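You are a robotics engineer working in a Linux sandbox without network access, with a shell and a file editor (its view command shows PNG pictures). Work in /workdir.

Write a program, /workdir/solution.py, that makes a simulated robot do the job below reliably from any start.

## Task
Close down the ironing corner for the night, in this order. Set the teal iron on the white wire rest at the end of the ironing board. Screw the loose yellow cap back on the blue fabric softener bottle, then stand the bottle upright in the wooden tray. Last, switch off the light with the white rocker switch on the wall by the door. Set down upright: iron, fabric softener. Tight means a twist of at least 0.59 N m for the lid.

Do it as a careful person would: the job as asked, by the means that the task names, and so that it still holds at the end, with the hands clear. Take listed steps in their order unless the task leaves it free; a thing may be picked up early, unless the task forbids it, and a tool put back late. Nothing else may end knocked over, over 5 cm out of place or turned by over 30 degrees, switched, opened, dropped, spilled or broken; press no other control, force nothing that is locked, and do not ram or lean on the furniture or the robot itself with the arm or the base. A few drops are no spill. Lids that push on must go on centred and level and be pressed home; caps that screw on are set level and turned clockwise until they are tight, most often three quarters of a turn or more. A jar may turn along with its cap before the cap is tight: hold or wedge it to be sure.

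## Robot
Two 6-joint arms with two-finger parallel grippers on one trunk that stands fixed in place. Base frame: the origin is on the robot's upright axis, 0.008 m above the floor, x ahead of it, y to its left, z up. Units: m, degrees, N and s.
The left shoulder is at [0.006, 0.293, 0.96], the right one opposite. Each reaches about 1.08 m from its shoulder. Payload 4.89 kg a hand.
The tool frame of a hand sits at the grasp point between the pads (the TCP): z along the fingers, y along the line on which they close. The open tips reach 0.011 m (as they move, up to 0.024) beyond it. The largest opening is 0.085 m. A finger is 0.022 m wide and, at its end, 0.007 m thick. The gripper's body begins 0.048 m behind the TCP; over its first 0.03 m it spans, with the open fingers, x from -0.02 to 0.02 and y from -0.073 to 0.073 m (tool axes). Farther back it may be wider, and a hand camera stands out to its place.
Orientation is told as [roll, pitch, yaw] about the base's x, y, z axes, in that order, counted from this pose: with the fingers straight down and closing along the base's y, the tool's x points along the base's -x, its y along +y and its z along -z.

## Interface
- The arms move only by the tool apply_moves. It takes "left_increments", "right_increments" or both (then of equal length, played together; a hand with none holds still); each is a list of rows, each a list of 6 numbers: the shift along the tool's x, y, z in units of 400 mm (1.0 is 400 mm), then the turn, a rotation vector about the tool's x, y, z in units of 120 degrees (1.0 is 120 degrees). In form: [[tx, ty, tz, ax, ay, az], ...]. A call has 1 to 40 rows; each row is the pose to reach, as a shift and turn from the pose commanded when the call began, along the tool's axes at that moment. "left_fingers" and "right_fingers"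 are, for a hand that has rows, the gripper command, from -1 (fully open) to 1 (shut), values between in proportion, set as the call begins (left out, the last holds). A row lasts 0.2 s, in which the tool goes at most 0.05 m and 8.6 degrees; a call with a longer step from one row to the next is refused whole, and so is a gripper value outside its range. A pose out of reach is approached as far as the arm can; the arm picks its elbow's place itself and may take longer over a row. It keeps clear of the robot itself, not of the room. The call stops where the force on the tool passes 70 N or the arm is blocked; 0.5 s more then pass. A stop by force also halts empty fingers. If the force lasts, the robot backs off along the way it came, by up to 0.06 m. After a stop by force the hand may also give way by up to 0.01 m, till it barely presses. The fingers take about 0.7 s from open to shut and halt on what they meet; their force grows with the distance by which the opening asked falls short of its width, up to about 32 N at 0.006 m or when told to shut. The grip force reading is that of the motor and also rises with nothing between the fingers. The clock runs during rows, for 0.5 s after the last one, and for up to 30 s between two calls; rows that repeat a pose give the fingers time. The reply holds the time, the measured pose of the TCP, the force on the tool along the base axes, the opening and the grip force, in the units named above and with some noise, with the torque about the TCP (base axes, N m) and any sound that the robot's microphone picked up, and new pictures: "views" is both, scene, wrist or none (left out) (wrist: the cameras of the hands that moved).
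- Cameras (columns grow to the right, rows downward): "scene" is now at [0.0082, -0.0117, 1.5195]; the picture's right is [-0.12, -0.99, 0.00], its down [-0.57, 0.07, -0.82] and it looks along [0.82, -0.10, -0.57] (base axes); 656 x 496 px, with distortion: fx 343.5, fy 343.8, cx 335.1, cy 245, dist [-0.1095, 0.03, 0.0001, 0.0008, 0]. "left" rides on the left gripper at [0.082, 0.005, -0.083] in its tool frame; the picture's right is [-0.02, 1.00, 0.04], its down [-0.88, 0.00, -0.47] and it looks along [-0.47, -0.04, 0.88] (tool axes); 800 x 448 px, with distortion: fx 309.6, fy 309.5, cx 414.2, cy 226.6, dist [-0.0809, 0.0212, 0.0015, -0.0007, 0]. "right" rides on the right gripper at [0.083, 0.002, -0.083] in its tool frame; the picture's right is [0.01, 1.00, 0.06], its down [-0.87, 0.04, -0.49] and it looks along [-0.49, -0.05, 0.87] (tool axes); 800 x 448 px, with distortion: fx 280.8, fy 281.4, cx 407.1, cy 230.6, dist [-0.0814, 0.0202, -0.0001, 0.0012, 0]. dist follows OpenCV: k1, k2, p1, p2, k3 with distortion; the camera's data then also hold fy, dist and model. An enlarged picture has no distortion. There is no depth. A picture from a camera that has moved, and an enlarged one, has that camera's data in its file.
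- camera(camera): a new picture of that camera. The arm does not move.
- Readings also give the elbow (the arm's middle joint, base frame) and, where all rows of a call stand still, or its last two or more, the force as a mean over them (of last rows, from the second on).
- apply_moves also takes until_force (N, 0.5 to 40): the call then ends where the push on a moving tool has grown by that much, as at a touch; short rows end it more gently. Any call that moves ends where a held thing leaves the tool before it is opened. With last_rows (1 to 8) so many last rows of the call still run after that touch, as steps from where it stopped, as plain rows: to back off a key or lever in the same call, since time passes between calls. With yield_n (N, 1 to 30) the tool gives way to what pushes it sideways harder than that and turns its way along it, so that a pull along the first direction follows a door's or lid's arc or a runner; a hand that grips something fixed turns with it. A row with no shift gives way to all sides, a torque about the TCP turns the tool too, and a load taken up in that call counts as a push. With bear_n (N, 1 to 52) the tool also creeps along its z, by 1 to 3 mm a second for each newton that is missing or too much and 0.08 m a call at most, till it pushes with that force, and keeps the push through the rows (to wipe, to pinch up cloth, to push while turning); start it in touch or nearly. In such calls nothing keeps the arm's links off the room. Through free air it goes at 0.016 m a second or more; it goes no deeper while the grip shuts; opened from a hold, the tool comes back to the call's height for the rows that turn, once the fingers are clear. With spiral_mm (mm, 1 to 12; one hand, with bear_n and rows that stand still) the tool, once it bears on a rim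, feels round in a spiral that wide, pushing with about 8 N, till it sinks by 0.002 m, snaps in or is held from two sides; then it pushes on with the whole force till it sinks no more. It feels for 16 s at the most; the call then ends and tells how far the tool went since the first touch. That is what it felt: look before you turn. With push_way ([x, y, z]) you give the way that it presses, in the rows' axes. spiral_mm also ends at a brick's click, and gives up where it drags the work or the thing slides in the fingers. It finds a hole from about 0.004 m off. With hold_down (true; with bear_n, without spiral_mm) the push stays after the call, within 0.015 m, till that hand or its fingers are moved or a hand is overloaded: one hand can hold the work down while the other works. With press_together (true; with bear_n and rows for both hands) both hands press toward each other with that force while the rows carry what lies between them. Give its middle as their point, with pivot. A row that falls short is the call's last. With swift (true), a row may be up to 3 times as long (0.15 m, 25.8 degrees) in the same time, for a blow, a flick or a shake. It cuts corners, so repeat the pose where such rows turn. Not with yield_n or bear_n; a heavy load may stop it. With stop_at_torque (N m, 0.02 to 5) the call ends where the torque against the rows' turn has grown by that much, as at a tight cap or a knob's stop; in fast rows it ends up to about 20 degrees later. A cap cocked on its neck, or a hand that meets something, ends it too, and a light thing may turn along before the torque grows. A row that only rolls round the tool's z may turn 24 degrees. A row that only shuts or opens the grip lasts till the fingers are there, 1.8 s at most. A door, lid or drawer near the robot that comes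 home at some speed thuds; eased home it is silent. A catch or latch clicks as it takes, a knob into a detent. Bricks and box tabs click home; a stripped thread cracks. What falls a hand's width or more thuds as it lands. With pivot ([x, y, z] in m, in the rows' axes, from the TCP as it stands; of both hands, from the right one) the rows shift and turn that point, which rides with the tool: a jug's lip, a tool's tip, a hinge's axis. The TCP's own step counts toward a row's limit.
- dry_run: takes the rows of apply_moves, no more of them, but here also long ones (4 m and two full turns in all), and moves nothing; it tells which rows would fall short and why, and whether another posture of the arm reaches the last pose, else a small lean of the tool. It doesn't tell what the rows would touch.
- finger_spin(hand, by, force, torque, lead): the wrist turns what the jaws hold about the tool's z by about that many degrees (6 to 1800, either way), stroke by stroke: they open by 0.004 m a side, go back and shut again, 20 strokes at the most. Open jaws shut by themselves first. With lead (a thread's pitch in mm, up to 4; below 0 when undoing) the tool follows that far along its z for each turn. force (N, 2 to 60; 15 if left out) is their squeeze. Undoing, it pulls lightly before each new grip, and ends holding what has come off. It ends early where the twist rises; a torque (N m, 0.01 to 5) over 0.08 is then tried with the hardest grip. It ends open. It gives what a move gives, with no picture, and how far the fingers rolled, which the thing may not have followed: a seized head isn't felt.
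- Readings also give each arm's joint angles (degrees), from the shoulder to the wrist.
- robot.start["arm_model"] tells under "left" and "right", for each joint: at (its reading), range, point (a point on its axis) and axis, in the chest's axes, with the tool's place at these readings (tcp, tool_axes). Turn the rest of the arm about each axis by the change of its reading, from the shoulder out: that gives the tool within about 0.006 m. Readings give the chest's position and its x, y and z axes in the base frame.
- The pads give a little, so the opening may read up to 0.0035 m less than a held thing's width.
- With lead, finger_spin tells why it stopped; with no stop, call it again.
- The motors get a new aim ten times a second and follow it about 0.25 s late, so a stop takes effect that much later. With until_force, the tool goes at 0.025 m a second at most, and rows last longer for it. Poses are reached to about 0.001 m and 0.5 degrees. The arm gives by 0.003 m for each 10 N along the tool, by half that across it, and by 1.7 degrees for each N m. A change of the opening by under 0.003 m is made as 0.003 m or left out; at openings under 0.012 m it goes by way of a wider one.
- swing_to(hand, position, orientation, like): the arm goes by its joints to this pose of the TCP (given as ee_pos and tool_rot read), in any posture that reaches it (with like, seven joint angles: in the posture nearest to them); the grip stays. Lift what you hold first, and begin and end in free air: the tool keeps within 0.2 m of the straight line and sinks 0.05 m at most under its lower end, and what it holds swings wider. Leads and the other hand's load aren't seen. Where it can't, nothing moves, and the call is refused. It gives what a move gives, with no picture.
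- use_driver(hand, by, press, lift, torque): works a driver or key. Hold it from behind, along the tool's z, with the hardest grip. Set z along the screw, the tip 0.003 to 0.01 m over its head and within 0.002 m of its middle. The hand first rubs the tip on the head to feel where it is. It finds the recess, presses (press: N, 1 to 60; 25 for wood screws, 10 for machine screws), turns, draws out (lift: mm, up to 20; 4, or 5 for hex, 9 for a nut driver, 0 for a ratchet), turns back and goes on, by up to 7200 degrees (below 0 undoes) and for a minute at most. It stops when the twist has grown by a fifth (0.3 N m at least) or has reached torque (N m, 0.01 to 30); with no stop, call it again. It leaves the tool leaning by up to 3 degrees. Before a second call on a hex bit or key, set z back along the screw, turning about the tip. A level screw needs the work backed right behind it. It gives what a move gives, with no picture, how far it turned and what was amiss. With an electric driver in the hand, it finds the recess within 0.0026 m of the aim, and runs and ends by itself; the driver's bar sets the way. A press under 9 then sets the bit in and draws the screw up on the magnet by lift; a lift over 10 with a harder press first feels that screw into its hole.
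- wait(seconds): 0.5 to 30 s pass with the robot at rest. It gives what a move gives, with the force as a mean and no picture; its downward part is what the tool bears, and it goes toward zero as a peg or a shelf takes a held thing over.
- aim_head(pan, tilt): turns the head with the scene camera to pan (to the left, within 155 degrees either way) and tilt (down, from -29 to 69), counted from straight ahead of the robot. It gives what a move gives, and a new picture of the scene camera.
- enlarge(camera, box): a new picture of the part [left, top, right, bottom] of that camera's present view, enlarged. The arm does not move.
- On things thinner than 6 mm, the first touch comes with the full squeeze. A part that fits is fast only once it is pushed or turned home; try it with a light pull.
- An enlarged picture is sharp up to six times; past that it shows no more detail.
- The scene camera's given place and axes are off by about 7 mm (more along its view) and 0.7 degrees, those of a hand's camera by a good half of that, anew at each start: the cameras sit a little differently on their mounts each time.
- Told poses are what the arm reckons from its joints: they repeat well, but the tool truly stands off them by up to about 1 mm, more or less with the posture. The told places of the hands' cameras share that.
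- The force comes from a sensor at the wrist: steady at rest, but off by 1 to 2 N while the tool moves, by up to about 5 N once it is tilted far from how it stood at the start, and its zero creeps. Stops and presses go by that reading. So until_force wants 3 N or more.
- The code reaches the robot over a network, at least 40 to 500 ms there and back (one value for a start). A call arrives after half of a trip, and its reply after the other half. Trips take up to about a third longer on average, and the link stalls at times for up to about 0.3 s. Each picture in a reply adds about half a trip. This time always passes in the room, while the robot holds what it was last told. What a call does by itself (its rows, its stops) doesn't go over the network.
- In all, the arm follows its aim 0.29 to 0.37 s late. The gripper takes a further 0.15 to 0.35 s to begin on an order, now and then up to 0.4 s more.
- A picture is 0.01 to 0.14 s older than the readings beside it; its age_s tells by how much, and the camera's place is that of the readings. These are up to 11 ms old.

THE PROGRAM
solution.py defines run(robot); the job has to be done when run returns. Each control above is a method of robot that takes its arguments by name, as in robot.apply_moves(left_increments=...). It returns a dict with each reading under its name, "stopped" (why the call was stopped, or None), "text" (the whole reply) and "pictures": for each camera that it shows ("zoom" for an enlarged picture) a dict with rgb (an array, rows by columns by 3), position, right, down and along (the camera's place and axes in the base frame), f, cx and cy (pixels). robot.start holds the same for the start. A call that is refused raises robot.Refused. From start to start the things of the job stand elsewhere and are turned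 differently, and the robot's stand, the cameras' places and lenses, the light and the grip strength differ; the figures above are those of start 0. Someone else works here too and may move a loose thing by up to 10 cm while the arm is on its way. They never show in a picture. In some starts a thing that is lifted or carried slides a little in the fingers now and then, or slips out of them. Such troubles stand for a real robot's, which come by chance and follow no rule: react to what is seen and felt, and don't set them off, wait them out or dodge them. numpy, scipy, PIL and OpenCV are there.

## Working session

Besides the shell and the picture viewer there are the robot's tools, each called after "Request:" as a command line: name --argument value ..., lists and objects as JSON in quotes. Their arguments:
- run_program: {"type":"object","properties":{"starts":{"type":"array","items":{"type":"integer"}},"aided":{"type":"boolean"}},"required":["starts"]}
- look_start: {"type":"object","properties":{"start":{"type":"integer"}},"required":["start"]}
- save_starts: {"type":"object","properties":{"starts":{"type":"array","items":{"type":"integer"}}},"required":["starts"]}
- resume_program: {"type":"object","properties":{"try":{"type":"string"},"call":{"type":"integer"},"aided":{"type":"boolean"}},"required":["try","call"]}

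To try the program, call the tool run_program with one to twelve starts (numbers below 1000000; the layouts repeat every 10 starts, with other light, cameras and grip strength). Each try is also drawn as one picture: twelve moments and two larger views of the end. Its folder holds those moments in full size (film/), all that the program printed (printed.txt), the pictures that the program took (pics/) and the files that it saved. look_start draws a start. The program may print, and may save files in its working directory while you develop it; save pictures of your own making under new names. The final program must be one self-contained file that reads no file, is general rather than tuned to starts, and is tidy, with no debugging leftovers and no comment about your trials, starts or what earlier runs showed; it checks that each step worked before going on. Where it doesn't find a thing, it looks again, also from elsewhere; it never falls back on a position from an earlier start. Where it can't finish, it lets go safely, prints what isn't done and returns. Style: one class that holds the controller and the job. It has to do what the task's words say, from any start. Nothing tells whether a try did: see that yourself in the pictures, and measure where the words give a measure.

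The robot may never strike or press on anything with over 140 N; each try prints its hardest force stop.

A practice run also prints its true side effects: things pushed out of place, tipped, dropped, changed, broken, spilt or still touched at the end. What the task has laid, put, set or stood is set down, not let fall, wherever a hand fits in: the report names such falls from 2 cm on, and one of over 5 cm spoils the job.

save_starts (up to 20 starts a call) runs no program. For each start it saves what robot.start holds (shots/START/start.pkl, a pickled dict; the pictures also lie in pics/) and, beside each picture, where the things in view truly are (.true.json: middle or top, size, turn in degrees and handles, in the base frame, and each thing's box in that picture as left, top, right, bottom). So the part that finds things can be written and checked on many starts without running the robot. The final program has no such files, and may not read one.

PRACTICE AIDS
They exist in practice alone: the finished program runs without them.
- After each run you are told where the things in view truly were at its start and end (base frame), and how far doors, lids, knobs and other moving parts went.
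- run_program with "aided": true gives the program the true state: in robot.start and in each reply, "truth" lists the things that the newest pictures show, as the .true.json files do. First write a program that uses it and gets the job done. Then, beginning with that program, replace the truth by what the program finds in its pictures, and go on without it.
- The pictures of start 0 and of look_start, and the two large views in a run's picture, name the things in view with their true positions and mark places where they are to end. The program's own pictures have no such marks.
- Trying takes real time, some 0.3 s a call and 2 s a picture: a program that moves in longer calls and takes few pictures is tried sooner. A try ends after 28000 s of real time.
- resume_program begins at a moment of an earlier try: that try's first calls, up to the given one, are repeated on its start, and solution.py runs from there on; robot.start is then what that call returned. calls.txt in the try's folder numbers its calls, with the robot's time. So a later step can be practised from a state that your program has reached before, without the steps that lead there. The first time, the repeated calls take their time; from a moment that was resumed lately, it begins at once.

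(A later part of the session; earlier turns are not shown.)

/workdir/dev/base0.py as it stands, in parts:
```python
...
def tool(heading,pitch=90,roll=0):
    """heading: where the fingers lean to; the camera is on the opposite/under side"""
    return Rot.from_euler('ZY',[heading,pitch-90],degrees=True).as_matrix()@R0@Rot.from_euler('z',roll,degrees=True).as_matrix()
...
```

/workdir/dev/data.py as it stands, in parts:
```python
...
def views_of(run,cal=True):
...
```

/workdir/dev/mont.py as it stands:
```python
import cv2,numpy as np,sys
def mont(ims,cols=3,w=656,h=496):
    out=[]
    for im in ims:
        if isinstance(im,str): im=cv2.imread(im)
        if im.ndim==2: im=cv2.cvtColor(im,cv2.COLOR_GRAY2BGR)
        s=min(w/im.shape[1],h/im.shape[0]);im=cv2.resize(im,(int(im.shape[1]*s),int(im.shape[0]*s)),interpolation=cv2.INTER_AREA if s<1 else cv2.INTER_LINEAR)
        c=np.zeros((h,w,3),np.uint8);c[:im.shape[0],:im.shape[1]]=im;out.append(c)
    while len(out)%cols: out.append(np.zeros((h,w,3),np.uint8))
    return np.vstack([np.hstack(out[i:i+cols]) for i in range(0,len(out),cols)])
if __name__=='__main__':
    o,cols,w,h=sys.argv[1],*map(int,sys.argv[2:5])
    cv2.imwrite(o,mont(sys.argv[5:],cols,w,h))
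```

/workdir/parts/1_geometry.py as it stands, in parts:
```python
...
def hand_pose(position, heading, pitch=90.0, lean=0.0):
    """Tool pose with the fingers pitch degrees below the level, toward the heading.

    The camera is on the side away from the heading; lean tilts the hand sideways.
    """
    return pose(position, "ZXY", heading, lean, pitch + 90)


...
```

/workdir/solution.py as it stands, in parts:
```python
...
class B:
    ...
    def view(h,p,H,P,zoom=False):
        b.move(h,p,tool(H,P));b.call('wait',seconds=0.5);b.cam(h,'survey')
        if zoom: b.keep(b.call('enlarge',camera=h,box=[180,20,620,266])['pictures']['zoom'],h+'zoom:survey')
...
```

View /workdir/v/a.png

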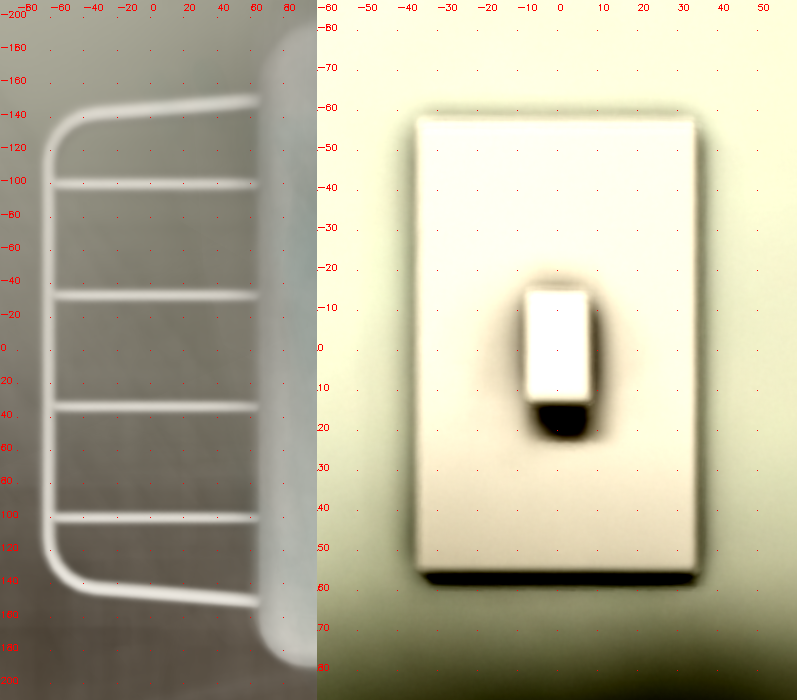

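```bash
cd /workdir && ls -la . parts dev runs && cat parts/0_head.py parts/1_geometry.py parts/3_camera.py
```

```text
.:
total 44
drwxr-xr-x  9 agent agent 4096 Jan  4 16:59 .
drwxr-xr-x 22 root  root  4096 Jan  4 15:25 ..
drwxr-xr-x  2 agent agent 4096 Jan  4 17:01 dev
drwxr-xr-x  2 agent agent 4096 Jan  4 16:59 parts
drwxr-xr-x  2 agent agent 4096 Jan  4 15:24 pics
drwxr-xr-x 22 agent agent 4096 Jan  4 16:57 runs
drwxr-xr-x 22 agent agent 4096 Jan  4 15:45 shots
-rw-r--r--  1 agent agent 4799 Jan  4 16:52 solution.py
drwxr-xr-x  3 agent agent 4096 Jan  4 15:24 start0
drwxr-xr-x  2 agent agent 4096 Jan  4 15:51 v

dev:
total 44
drwxr-xr-x 2 agent agent 4096 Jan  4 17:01 .
drwxr-xr-x 9 agent agent 4096 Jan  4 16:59 ..
-rw-r--r-- 1 agent agent 2648 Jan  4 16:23 ba2.py
-rw-r--r-- 1 agent agent 2453 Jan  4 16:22 ba_test.py
-rw-r--r-- 1 agent agent 3592 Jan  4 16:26 base0.py
-rw-r--r-- 1 agent agent 1219 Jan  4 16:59 data.py
-rw-r--r-- 1 agent agent  712 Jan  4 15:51 mont.py
-rw-r--r-- 1 agent agent 6043 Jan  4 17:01 mounts.pkl
-rw-r--r-- 1 agent agent  765 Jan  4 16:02 pre.py
-rw-r--r-- 1 agent agent 1230 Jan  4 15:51 util.py

parts:
total 24
drwxr-xr-x 2 agent agent 4096 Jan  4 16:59 .
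drwxr-xr-x 9 agent agent 4096 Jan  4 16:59 ..
-rw-r--r-- 1 agent agent  357 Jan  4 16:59 0_head.py
-rw-r--r-- 1 agent agent 3057 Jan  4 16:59 1_geometry.py
-rw-r--r-- 1 agent agent 5512 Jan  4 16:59 3_camera.py

runs:
total 88
drwxr-xr-x 22 agent agent 4096 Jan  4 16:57 .
drwxr-xr-x  9 agent agent 4096 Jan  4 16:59 ..
drwxr-xr-x  4 agent agent 4096 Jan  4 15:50 002_start1
drwxr-xr-x  4 agent agent 4096 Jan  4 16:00 003_start2
drwxr-xr-x  4 agent agent 4096 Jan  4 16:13 004_start2
drwxr-xr-x  4 agent agent 4096 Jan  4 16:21 005_start2
drwxr-xr-x  4 agent agent 4096 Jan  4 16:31 006_start2
drwxr-xr-x  4 agent agent 4096 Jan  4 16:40 007_start2
drwxr-xr-x  4 agent agent 4096 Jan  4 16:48 008_start2
drwxr-xr-x  4 agent agent 4096 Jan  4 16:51 009_start2
drwxr-xr-x  4 agent agent 4096 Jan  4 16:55 010_start0
drwxr-xr-x  4 agent agent 4096 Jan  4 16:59 010_start1
drwxr-xr-x  4 agent agent 4096 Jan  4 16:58 010_start10
drwxr-xr-x  4 agent agent 4096 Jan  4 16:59 010_start11
drwxr-xr-x  4 agent agent 4096 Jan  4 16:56 010_start2
drwxr-xr-x  4 agent agent 4096 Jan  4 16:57 010_start3
drwxr-xr-x  4 agent agent 4096 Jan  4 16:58 010_start4
drwxr-xr-x  4 agent agent 4096 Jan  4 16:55 010_start5
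drwxr-xr-x  4 agent agent 4096 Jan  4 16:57 010_start6
drwxr-xr-x  4 agent agent 4096 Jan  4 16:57 010_start7
drwxr-xr-x  4 agent agent 4096 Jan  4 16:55 010_start8
drwxr-xr-x  4 agent agent 4096 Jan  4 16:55 010_start9
import itertools

import cv2
import numpy as np
from numpy.linalg import inv, norm
from scipy import ndimage
from scipy.optimize import least_squares
from scipy.spatial import ConvexHull, cKDTree
from scipy.spatial.transform import Rotation

UP = np.array([0.0, 0.0, 1.0])
MOUNT_SPREAD = {"left": (0.004, 0.4), "right": (0.004, 0.4), "scene": (0.007, 0.7)}


# ---------------------------------------------------------------- poses (4 x 4 matrices)

def pose(position=(0, 0, 0), axes="Z", *angles):
    """Pose at a position, turned by angles (degrees) about its own axes in turn."""
    matrix = np.eye(4)
    matrix[:3, 3] = position
    if angles:
        matrix[:3, :3] = Rotation.from_euler(axes, np.squeeze(angles), degrees=True).as_matrix()
    return matrix


def twist(vector):
    """Pose from a shift and a rotation vector (radians)."""
    matrix = pose(vector[:3])
    matrix[:3, :3] = cv2.Rodrigues(np.array(vector[3:6], float))[0]
    return matrix


def hand_pose(position, heading, pitch=90.0, lean=0.0):
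    """Tool pose with the fingers pitch degrees below the level, toward the heading.

    The camera is on the side away from the heading; lean tilts the hand sideways.
    """
    return pose(position, "ZXY", heading, lean, pitch + 90)


def shifted(poses, shift):
    moved = np.array(poses)
    moved[..., :3, 3] += shift
    return moved


def apply(poses, points):
    """Points of a frame (or of a stack of frames), seen from outside it."""
    turned = np.asarray(points, float) @ np.swapaxes(poses[..., :3, :3], -1, -2)
    return turned + (poses[..., None, :3, 3] if np.ndim(points) > 1 else poses[..., :3, 3])


def unit(vectors):
    return vectors / np.maximum(norm(vectors, axis=-1, keepdims=True), 1e-12)


def yaw_of(matrix):
    return np.degrees(np.arctan2(matrix[1, 0], matrix[0, 0]))


def tilt_of(matrix):
    return np.degrees(np.arccos(np.clip(matrix[2, 2], -1, 1)))


def gap(first, second):
    """Distance (m) and angle (degrees) between two poses."""
    cosine = (np.sum(first[:3, :3] * second[:3, :3]) - 1) / 2
    return norm(first[:3, 3] - second[:3, 3]), np.degrees(np.arccos(np.clip(cosine, -1, 1)))


def between(first, second, shares):
    """Poses at these shares of the straight way from one pose to another."""
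    shares = np.asarray(shares, float)[:, None]
    turn = Rotation.from_matrix(first[:3, :3].T @ second[:3, :3]).as_rotvec()
    poses = np.tile(first, (len(shares), 1, 1))
    poses[:, :3, :3] = first[:3, :3] @ Rotation.from_rotvec(shares * turn).as_matrix()
    poses[:, :3, 3] += shares * (second[:3, 3] - first[:3, 3])
    return poses


def polyline(corners, step=0.02, turn=6.0, eased=False):
    """Poses along straight legs from the first corner (left out) through the others."""
    legs = []
    for first, second in zip(corners, corners[1:]):
        distance, angle = gap(first, second)
        count = max(1, int(np.ceil(max(distance / step, angle / turn) * (1.5 if eased else 1))))
        shares = np.arange(1, count + 1) / count
        legs.append(between(first, second, shares ** 2 * (3 - 2 * shares) if eased else shares))
    return np.concatenate(legs)


def box_distance(points, low, high):
    """Signed distance from a box that is square to the axes."""
    outside = np.maximum(np.subtract(low, points), np.subtract(points, high))
    return norm(np.maximum(outside, 0), axis=-1) + np.minimum(outside.max(axis=-1), 0)


# ---------------------------------------------------------------- pictures

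def make_view(camera, picture):
    """A picture with its lens and its camera's pose (right, down, along)."""
    told = pose(picture["position"])
    axes = np.column_stack([picture["right"], picture["down"], picture["along"]])
    told[:3, :3] = Rotation.from_matrix(axes).as_matrix()
    return {
        "camera": camera,
        "rgb": np.ascontiguousarray(picture["rgb"], np.uint8),
        "focal": np.array([picture["f"], picture.get("fy", picture["f"])], float),
        "centre": np.array([picture["cx"], picture["cy"]]) - 0.5,
        "dist": np.array(picture.get("dist", np.zeros(5)), float),
        "told": told,
        "pose": told,
    }


def project(view, points):
    """Pixels and depths of points; points beside or behind the camera fall far outside."""
    local = (points - view["pose"][:3, 3]) @ view["pose"][:3, :3]
    depth = np.maximum(local[..., 2], 1e-3)
    x, y = local[..., 0] / depth, local[..., 1] / depth
    k1, k2, p1, p2, k3 = view["dist"]
    x, y = np.clip(x, -4, 4), np.clip(y, -4, 4)
    square = x * x + y * y
    radial = 1 + square * (k1 + square * (k2 + square * k3))
    bent = np.stack([x * radial + 2 * p1 * x * y + p2 * (square + 2 * x * x),
                     y * radial + 2 * p2 * x * y + p1 * (square + 2 * y * y)], axis=-1)
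    return bent * view["focal"] + view["centre"], depth


def sight_lines(view, pixels):
    """Unit directions of pixels in the camera's own axes."""
    flat = (np.reshape(pixels, (-1, 1, 2)) - view["centre"]) / view["focal"]
    flat = cv2.undistortPointsIter(flat, np.eye(3), view["dist"], None, None, (cv2.TERM_CRITERIA_COUNT, 20, 0))
    return unit(np.column_stack([flat[:, 0], np.ones(len(flat))]))


def at_height(view, pixels, height):
    """Where the pixels' lines of sight meet a level plane."""
    lines, eye = sight_lines(view, pixels) @ view["pose"][:3, :3].T, view["pose"][:3, 3]
    return eye + lines * ((height - eye[2]) / np.minimum(lines[:, 2:], -1e-3))


def in_frame(view, pixels, border=2):
    rows, columns = view["rgb"].shape[:2]
    return np.all((pixels >= border) & (pixels < [columns - 1 - border, rows - 1 - border]), axis=-1)


def sample(image, pixels):
    """A one-channel image's values at pixels of any array shape."""
    flat = np.reshape(pixels, (-1, 2))
    values = ndimage.map_coordinates(image, flat.T[::-1], order=1, mode="nearest", output=np.float32)
    return values.reshape(np.shape(pixels)[:-1])


def log_grey(view):
    return np.log(cv2.cvtColor(view["rgb"], cv2.COLOR_RGB2GRAY).astype(np.float32) + 10)


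def flatten(view, frame, across, along):
    """Log brightness on a grid in the frame's x-y plane, and where the view covers it."""
    grid = np.stack(np.meshgrid(across, along, [0.0]), axis=-1)[:, :, 0]
    pixels, _ = project(view, apply(frame, grid))
    return sample(log_grey(view), pixels), in_frame(view, pixels)


def match_features(views):
    """For pairs of views, the lines of sight of the features that both show."""
    sift = cv2.SIFT_create(1200, contrastThreshold=0.012)
    found = []
    for view in views:
        keys, looks = sift.detectAndCompute(cv2.cvtColor(view["rgb"], cv2.COLOR_RGB2GRAY), None)
        if len(keys) > 10:
            lines = sight_lines(view, np.array([key.pt for key in keys]) - 0.25)
            found.append((view, lines, np.sqrt(looks / np.maximum(looks.sum(1, keepdims=True), 1))))
    pairs = []
    for (one, lines1, looks1), (other, lines2, looks2) in itertools.combinations(found, 2):
        base = other["told"][:3, 3] - one["told"][:3, 3]
        if norm(base) < 0.08:
            continue
        base = unit(base)
        rays1, rays2 = lines1 @ one["told"][:3, :3].T, lines2 @ other["told"][:3, :3].T
        alike = looks1 @ looks2.T
        alike[np.abs(unit(np.cross(base, rays1)) @ rays2.T) > 0.06] = 0
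        alike[(rays1 @ base)[:, None] < rays2 @ base] = 0
        best = alike.argmax(axis=1)
        second, first = np.partition(alike, -2, axis=1)[:, -2:].T
        sure = (alike.argmax(axis=0)[best] == np.arange(len(best))) & (1 - first < 0.5 * (1 - second))
        if sure.sum() >= 8:
            pairs.append(((one, lines1[sure]), (other, lines2[best[sure]])))
    return pairs


def calibrate(views):
    """Corrections of the cameras' mounts that make the views agree with each other."""
    pairs = match_features(views)
    spread = np.array([[shift] * 3 + [np.radians(turn)] * 3 for shift, turn in MOUNT_SPREAD.values()])

    def mounts(values):
        return dict(zip(MOUNT_SPREAD, map(twist, values.reshape(-1, 6) * spread)))

    def misses(values):
        mount, result = mounts(values), [0.5 * values]
        for (one, lines1), (other, lines2) in pairs:
            first, second = one["told"] @ mount[one["camera"]], other["told"] @ mount[other["camera"]]
            base = second[:3, 3] - first[:3, 3]
            rays = lines2 @ second[:3, :3].T
            plane1, plane2 = np.cross(base, lines1 @ first[:3, :3].T), np.cross(base, rays)
            noise = 0.4 * np.hypot(norm(plane1, axis=1) / min(other["focal"][0], 600),
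                                   norm(plane2, axis=1) / min(one["focal"][0], 600))
            result.append(np.sum(plane1 * rays, axis=1) / noise)
        return np.concatenate(result)

    values = np.zeros(spread.size)
    for scale in (10, 3, 1):
        values = least_squares(misses, values, loss="cauchy", f_scale=scale, max_nfev=15).x
    return mounts(values)
```

```bash
cd /workdir && cat dev/base0.py dev/data.py dev/util.py dev/pre.py; cat solution.py | tail -80
```

```text
import numpy as np, cv2, pickle, json
from scipy.spatial.transform import Rotation as Rot
R0=np.diag([-1.,1.,-1.])
def rot(rpy): return Rot.from_euler('xyz',rpy,degrees=True).as_matrix()@R0
def rpy(R): return Rot.from_matrix(R@R0).as_euler('xyz',degrees=True)
def project(pic,P):
    P=np.atleast_2d(P)-pic['position']
    x=P@pic['right'];y=P@pic['down'];z=P@pic['along']
    x=x/z;y=y/z
    d=pic.get('dist')
    if d is not None:
        r2=x*x+y*y;k=1+d[0]*r2+d[1]*r2*r2+d[4]*r2**3
        x,y=x*k+2*d[2]*x*y+d[3]*(r2+2*x*x),y*k+d[2]*(r2+2*y*y)+2*d[3]*x*y
    return np.c_[x*pic['f']+pic['cx'],y*pic.get('fy',pic['f'])+pic['cy']]
class B:
    def __init__(s,robot):
        s.r=robot;s.s=robot.start;s.pics=[];s.T={}
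        s.note(s.s);s.aim={h:s.pose(h) for h in('left','right')}
    def note(s,r):
        t=r.get('truth')
        if t:
            for x in (t['things'] if isinstance(t,dict) else t): s.T[x['name']]=x
    def call(s,n,**k):
        r=getattr(s.r,n)(**k)
        if 'left_ee_pos' in r: s.s=r
        s.note(r)
        return r
    def pose(s,h): return np.array(s.s[h+'_ee_pos']),rot(s.s[h+'_tool_rot'])
    def move(s,h,p,R=None,step=0.04,turn=8,**k):
        while True:
            p0,Q=s.aim[h]
            if R is None:R=Q
            d=Q.T@(np.array(p)-p0);w=Rot.from_matrix(Q.T@R).as_rotvec(degrees=True)
            n=int(max(1,np.ceil(np.linalg.norm(d)/step),np.ceil(np.linalg.norm(w)/turn)))
            rows=[list(map(float,np.r_[d/0.4,w/120]*i/n)) for i in range(1,min(n,40)+1)]
            r=s.call('apply_moves',**{h+'_increments':rows},**k)
            f=min(n,40)/n
            if r['stopped']:
                print('STOP',r['stopped']);f=np.clip((s.pose(h)[0]-p0)@(Q@d)/max(d@d,1e-12),0,1)
            s.aim[h]=(p0+Q@d*f,Q@Rot.from_rotvec(w*f,degrees=True).as_matrix())
            if n<=40 or r['stopped']: return r
    def grip(s,h,v,n=5):
        return s.call('apply_moves',**{h+'_increments':[[0]*6]*n,h+'_fingers':v})
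    def keep(s,p,tag):
        p=dict(p);p['tag']=tag;p['state']={k:v for k,v in s.s.items() if k not in('pictures','text','truth')};s.pics.append(p);return p
    def cam(s,c,tag=''):
        return s.keep(s.call('camera',camera=c)['pictures'][c],c+':'+tag)
    def zoom(s,c,pic,P,rad,tag=''):
        uv=project(pic,P)[0];h=rad*pic['f']/((np.array(P)-pic['position'])@pic['along'])
        H,W=pic['rgb'].shape[:2]
        box=[int(max(0,uv[0]-h)),int(max(0,uv[1]-h)),int(min(W,uv[0]+h)),int(min(H,uv[1]+h))]
        r=s.call('enlarge',camera=c,box=box)
        return s.keep(r['pictures']['zoom'],c+'zoom:'+tag)
    def save(s):
        pickle.dump((s.pics,s.T),open('pics.pkl','wb'))
UP=np.array([0,0,1.])
def tool(heading,pitch=90,roll=0):
    """heading: where the fingers lean to; the camera is on the opposite/under side"""
    return Rot.from_euler('ZY',[heading,pitch-90],degrees=True).as_matrix()@R0@Rot.from_euler('z',roll,degrees=True).as_matrix()
def ik(h,p,R):
    M=np.diag([1,-1.,1]) if h=='left' else np.eye(3)
    p=M@p;x=M@R[:,0];z=M@R[:,2]
    b=np.array([0.06,-0.42,0.96]);c=p-0.242*z-b
    rho=np.hypot(*c[:2])
    q1=np.arctan2(c[1],c[0])-np.arcsin(0.134/rho)
    u=np.array([np.cos(q1),np.sin(q1),0]);n=np.cross(UP,u)
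    q6=np.arccos(z@n);w=np.cross(z,n)/np.sin(q6)
    k=c-0.1*w;a,hh=k@u,k[2];D=np.hypot(a,hh)
    cs=(D*D-0.425**2-0.392**2)/(2*0.425*0.392)
    if abs(cs)>1: return None
    q4=np.arccos(cs);q2=np.arctan2(a,hh)-np.arctan2(0.392*np.sin(q4),0.425+0.392*cs)
    q5=q2+q4+np.pi/2-np.arctan2(w@u,w[2])
    q7=np.arctan2(np.cross(-w,x)@z,-w@x)
    return np.degrees([q1,q2,0,q4,q5,q6,q7])
import glob,pickle,json,time,sys
sys.path.insert(0,'/workdir/dev')
from mont import mont
exec(''.join(open(f).read() for f in sorted(glob.glob('/workdir/parts/[0-8]*.py'))))
np.set_printoptions(precision=2,suppress=True,linewidth=200)
def truth(s):
    T={}
    for c in ['scene','left','right']:
        for t in json.load(open(f'/workdir/shots/{s%10}/pics/000_{c}.true.json'))['things']:
            T.setdefault(t['name'],t)
    return T
def views_of(run,cal=True):
    P,T=pickle.load(open(f'/workdir/runs/{run}/pics.pkl','rb'))
    V=[]
    for p in P:
        v=make_view([c for c in MOUNT_SPREAD if p['tag'].startswith(c)][0],p);v['tag']=p['tag'];v['state']=p['state'];V.append(v)
    if cal:
        M=pickle.load(open('/workdir/dev/mounts.pkl','rb'))[int(run.split('start')[1])]
        for v in V: v['pose']=v['told']@M[v['camera']]
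    return V
def true_board(T):
    r=T['ironing board iron rest'];a=T['laundry light switch']['axis']
    return pose(np.array(r['top'])+[0,0,0.019],'Z',(r['yaw']+np.degrees(np.arctan2(a[1],a[0])))/2)
def true_pose(t): return pose(t['centre'][:2]+[t['foot_top_z'][0]],'Z',t['yaw'])
def m6(M): return np.r_[M[:3,3]*1000,Rotation.from_matrix(M[:3,:3]).as_rotvec(degrees=True)]
import sys; sys.path.insert(0,'/workdir/dev')
from base0 import *
from mont import mont
def load(s):
    d=pickle.load(open(f'/workdir/shots/{s}/start.pkl','rb'))
    T={}
    for c in ['scene','left','right']:
        for t in json.load(open(f'/workdir/shots/{s%10}/pics/000_{c}.true.json'))['things']:
            T.setdefault(t['name'],t)
    return d,T
def rays(pic,uv):
    uv=np.atleast_2d(uv).astype(float)
    K=np.array([[pic['f'],0,pic['cx']],[0,pic.get('fy',pic['f']),pic['cy']],[0,0,1]])
    n=cv2.undistortPointsIter(uv[:,None],K,np.array(pic.get('dist',np.zeros(5))),None,None,(3,30,1e-9))[:,0]
    return n[:,:1]*pic['right']+n[:,1:]*pic['down']+pic['along']
def onz(pic,uv,z):
    d=rays(pic,uv);return pic['position']+d*((z-pic['position'][2])/d[:,2])[:,None]
def frame(T):
    r=T['ironing board iron rest'];a=np.radians(r['yaw'])
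    return np.array(r['top']),np.array([[np.cos(a),-np.sin(a),0],[np.sin(a),np.cos(a),0],[0,0,1]])
def ortho(pic,o,A,xr,yr,z,res=0.002):
    X,Y=np.meshgrid(np.arange(*xr,res),np.arange(yr[1],yr[0],-res))
    P=np.c_[X.ravel(),Y.ravel(),np.full(X.size,z)]@A.T+o
    uv=project(pic,P).reshape(*X.shape,2).astype(np.float32)
    return cv2.remap(pic['rgb'],uv,None,cv2.INTER_LINEAR)
def run(robot):
    np.set_printoptions(precision=4,suppress=True,linewidth=200)
    b=B(robot);T=b.T
    def rep(tag,h='left'):
        s=b.s;print(tag,s['time_s'],s[h+'_ee_pos'],s[h+'_tool_rot'],'F',s[h+'_ft_force'],'M',s[h+'_wrist_torque'],'w',s[h+'_grip_width'],s[h+'_finger_force'],(s['stopped'] or '')[:90],{k:v for k,v in s.items() if not k.startswith(('left','right','chest','head','pict','truth','text','time','stopp'))} or '')
    def tr(c='left',*names):
        b.cam(c)
        for n in names or ('fabric softener','lid'):
            print('   ',n,{k:v for k,v in T.get(n,{}).items() if k not in('name','size')})
    rest=np.array([0.461,-0.038,0.861]);Y=48
    A=Rot.from_euler('z',Y,degrees=True).as_matrix()
    W=lambda x,y,z:rest+A@[x,y,z+0.019]
    return np.c_[x*pic['f']+pic['cx'],y*pic.get('fy',pic['f'])+pic['cy']]
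class B:
    def __init__(s,robot):
        s.r=robot;s.s=robot.start;s.pics=[];s.T={}
        s.note(s.s);s.aim={h:s.pose(h) for h in('left','right')}
    def note(s,r):
        t=r.get('truth')
        if t:
            for x in (t['things'] if isinstance(t,dict) else t): s.T[x['name']]=x
    def call(s,n,**k):
        r=getattr(s.r,n)(**k)
        if 'left_ee_pos' in r: s.s=r
        s.note(r)
        return r
    def pose(s,h): return np.array(s.s[h+'_ee_pos']),rot(s.s[h+'_tool_rot'])
    def move(s,h,p,R=None,step=0.04,turn=8,**k):
        while True:
            p0,Q=s.aim[h]
            if R is None:R=Q
            d=Q.T@(np.array(p)-p0);w=Rot.from_matrix(Q.T@R).as_rotvec(degrees=True)
            n=int(max(1,np.ceil(np.linalg.norm(d)/step),np.ceil(np.linalg.norm(w)/turn)))
            rows=[list(map(float,np.r_[d/0.4,w/120]*i/n)) for i in range(1,min(n,40)+1)]
            r=s.call('apply_moves',**{h+'_increments':rows},**k)
            f=min(n,40)/n
            if r['stopped']:
                print('STOP',r['stopped']);f=np.clip((s.pose(h)[0]-p0)@(Q@d)/max(d@d,1e-12),0,1)
            s.aim[h]=(p0+Q@d*f,Q@Rot.from_rotvec(w*f,degrees=True).as_matrix())
            if n<=40 or r['stopped']: return r
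    def grip(s,h,v,n=5):
        return s.call('apply_moves',**{h+'_increments':[[0]*6]*n,h+'_fingers':v})
    def keep(s,p,tag):
        p=dict(p);p['tag']=tag;p['state']={k:v for k,v in s.s.items() if k not in('pictures','text','truth')};s.pics.append(p);return p
    def cam(s,c,tag=''):
        return s.keep(s.call('camera',camera=c)['pictures'][c],c+':'+tag)
    def zoom(s,c,pic,P,rad,tag=''):
        uv=project(pic,P)[0];h=rad*pic['f']/((np.array(P)-pic['position'])@pic['along'])
        H,W=pic['rgb'].shape[:2]
        box=[int(max(0,uv[0]-h)),int(max(0,uv[1]-h)),int(min(W,uv[0]+h)),int(min(H,uv[1]+h))]
        r=s.call('enlarge',camera=c,box=box)
        return s.keep(r['pictures']['zoom'],c+'zoom:'+tag)
    def save(s):
        pickle.dump((s.pics,s.T),open('pics.pkl','wb'))
UP=np.array([0,0,1.])
def tool(heading,pitch=90,roll=0):
    """heading: where the fingers lean to; the camera is on the opposite/under side"""
    return Rot.from_euler('ZY',[heading,pitch-90],degrees=True).as_matrix()@R0@Rot.from_euler('z',roll,degrees=True).as_matrix()
def ik(h,p,R):
    M=np.diag([1,-1.,1]) if h=='left' else np.eye(3)
    p=M@p;x=M@R[:,0];z=M@R[:,2]
    b=np.array([0.06,-0.42,0.96]);c=p-0.242*z-b
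    rho=np.hypot(*c[:2])
    q1=np.arctan2(c[1],c[0])-np.arcsin(0.134/rho)
    u=np.array([np.cos(q1),np.sin(q1),0]);n=np.cross(UP,u)
    q6=np.arccos(z@n);w=np.cross(z,n)/np.sin(q6)
    k=c-0.1*w;a,hh=k@u,k[2];D=np.hypot(a,hh)
    cs=(D*D-0.425**2-0.392**2)/(2*0.425*0.392)
    if abs(cs)>1: return None
    q4=np.arccos(cs);q2=np.arctan2(a,hh)-np.arctan2(0.392*np.sin(q4),0.425+0.392*cs)
    q5=q2+q4+np.pi/2-np.arctan2(w@u,w[2])
    q7=np.arctan2(np.cross(-w,x)@z,-w@x)
    return np.degrees([q1,q2,0,q4,q5,q6,q7])
def run(robot):
    b=B(robot);T=b.T
    for c,p in robot.start['pictures'].items(): b.keep(p,c+':start')
    def view(h,p,H,P,zoom=False):
        b.move(h,p,tool(H,P));b.call('wait',seconds=0.5);b.cam(h,'survey')
        if zoom: b.keep(b.call('enlarge',camera=h,box=[180,20,620,266])['pictures']['zoom'],h+'zoom:survey')
    view('left',[0.42,0.25,1.30],-70,85,True)
    view('right',[0.36,-0.16,1.31],45,80)
    view('right',[0.33,-0.22,1.46],-35,70)
    view('left',[0.48,0.12,1.28],60,80,True)
    view('left',[0.50,0.28,1.28],-10,60,True)
    view('left',[0.33,0.32,1.45],0,90)
    sc=b.keep(b.call('aim_head',pan=0,tilt=40)['pictures']['scene'],'scene:survey')
    b.zoom('scene',sc,T['iron']['centre'],0.25,'iron')
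    b.zoom('scene',sc,(np.array(T['fabric softener']['centre'])+T['guest amenity tray'].get('top',T['guest amenity tray'].get('centre')))/2,0.3,'bottle')
    sw=T['laundry light switch'];pv=np.array(sw['pivot']);a=sw['axis'];Y=np.degrees(np.arctan2(a[1],a[0]));n=np.array([-a[1],a[0],0])
    b.zoom('scene',sc,pv,0.15,'switch')
    b.move('right',pv+n*0.13+[0,0,0.05],tool(Y-90,25));b.call('wait',seconds=0.5);p=b.cam('right','switch');b.zoom('right',p,pv,0.1,'switch')
    b.save()
```

```bash
cd /workdir && ls runs/010_start3/pics | head -50; cat dev/mont.py; python3 - <<'E'
exec(open('dev/data.py').read())
V=views_of('010_start3')
import cv2
ims=[cv2.resize(v['rgb'],(400,260))[:,:,::-1].copy() for v in V]
for i,im in enumerate(ims): cv2.putText(im,str(i),(5,20),0,0.7,(0,0,255),2)
while len(ims)%4: ims.append(np.zeros_like(ims[0]))
cv2.imwrite('v/a.png',np.vstack([np.hstack(ims[i:i+4]) for i in range(0,len(ims),4)]))
print(hand_pose([0,0,0],30,50).round(3))
import sys; from base0 import tool
print(tool(30,50).round(3))
E
```

```text
000_left.json
000_left.png
000_right.json
000_right.png
000_scene.json
000_scene.png
003_left.json
003_left.png
004_zoom.json
004_zoom.png
008_right.json
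008_right.png
012_right.json
012_right.png
016_left.json
016_left.png
017_zoom.json
017_zoom.png
020_left.json
020_left.png
021_zoom.json
021_zoom.png
025_left.json
025_left.png
026_scene.json
026_scene.png
027_zoom.json
027_zoom.png
028_zoom.json
028_zoom.png
029_zoom.json
029_zoom.png
032_right.json
032_right.png
033_zoom.json
033_zoom.png
import cv2,numpy as np,sys
def mont(ims,cols=3,w=656,h=496):
    out=[]
    for im in ims:
        if isinstance(im,str): im=cv2.imread(im)
        if im.ndim==2: im=cv2.cvtColor(im,cv2.COLOR_GRAY2BGR)
        s=min(w/im.shape[1],h/im.shape[0]);im=cv2.resize(im,(int(im.shape[1]*s),int(im.shape[0]*s)),interpolation=cv2.INTER_AREA if s<1 else cv2.INTER_LINEAR)
        c=np.zeros((h,w,3),np.uint8);c[:im.shape[0],:im.shape[1]]=im;out.append(c)
    while len(out)%cols: out.append(np.zeros((h,w,3),np.uint8))
    return np.vstack([np.hstack(out[i:i+cols]) for i in range(0,len(out),cols)])
if __name__=='__main__':
    o,cols,w,h=sys.argv[1],*map(int,sys.argv[2:5])
    cv2.imwrite(o,mont(sys.argv[5:],cols,w,h))
[[-0.66 -0.5   0.56  0.  ]
 [-0.38  0.87  0.32  0.  ]
 [-0.64  0.   -0.77  0.  ]
 [ 0.    0.    0.    1.  ]]
[[-0.66 -0.5   0.56]
 [-0.38  0.87  0.32]
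 [-0.64 -0.   -0.77]]
```

View /workdir/v/a.png

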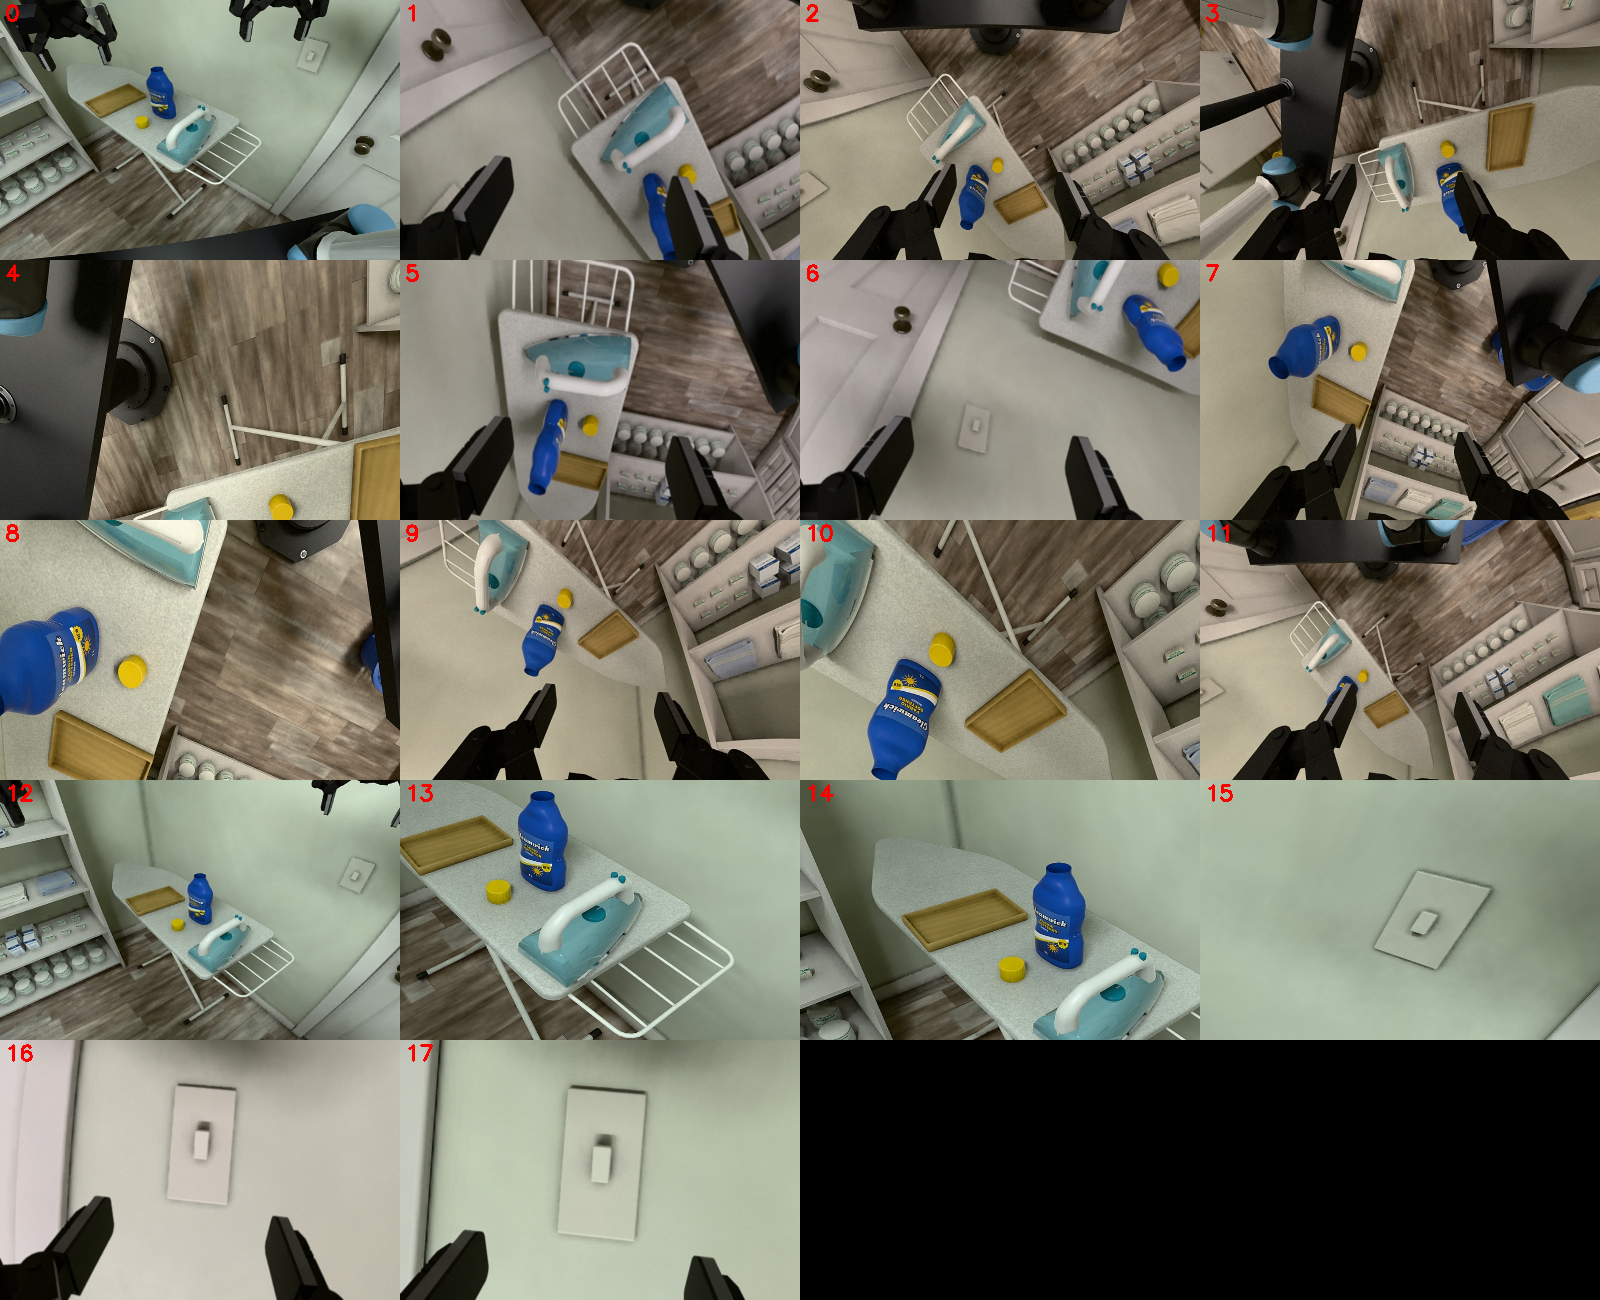

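```bash
cd /workdir && cat > parts/4_things.py <<'E'


# ---------------------------------------------------------------- the loose things

def colour_masks(view):
    """Which pixels have each thing's colour, once the picture's cast is taken out."""
    rgb = cv2.GaussianBlur(view["rgb"].astype(np.float32), (0, 0), 0.7)
    coarse = rgb[::4, ::4].reshape(-1, 3) + 1
    pale = coarse[coarse.min(axis=1) >= np.percentile(coarse.min(axis=1), 75)]
    hue, strength, value = cv2.split(cv2.cvtColor(rgb / np.median(pale, axis=0), cv2.COLOR_RGB2HSV))
    chroma = strength * value
    return {
        "iron": (hue > 165) & (hue < 203) & (strength > 0.17) & (chroma > 0.07),
        "bottle": (hue > 204) & (hue < 245) & (strength > 0.45) & (chroma > 0.1),
        "cap": (hue > 38) & (hue < 65) & (strength > 0.68) & (chroma > 0.25),
        "tray": (hue > 24) & (hue < 50) & (strength > 0.38) & (strength < 0.8) & (chroma > 0.2),
        "dark": (value < 0.3) & (chroma < 0.1),
    }
E
cat > dev/t_mask.py <<'E'
exec(open('dev/data.py').read())
ims=[]
col={'iron':(255,255,0),'bottle':(255,0,0),'cap':(0,255,255),'tray':(0,100,200),'dark':(60,0,60)}
for s,idx in [(0,(0,5,9,10)),(1,(1,3,7,14)),(4,(2,5,8,13)),(7,(0,6,9,10)),(9,(12,5,9,14)),(11,(0,5,7,13))]:
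    V=views_of(f'010_start{s}')
    for i in idx:
        v=V[i];m=colour_masks(v);im=cv2.cvtColor(cv2.cvtColor(v['rgb'],cv2.COLOR_RGB2GRAY),cv2.COLOR_GRAY2BGR)
        for k in ['dark','tray','iron','bottle','cap']: im[m[k]]=col[k]
        ims.append(im)
cv2.imwrite('v/a.png',mont(ims,4,400,240))
E
python3 dev/t_mask.py
```

```text
(no output)
```

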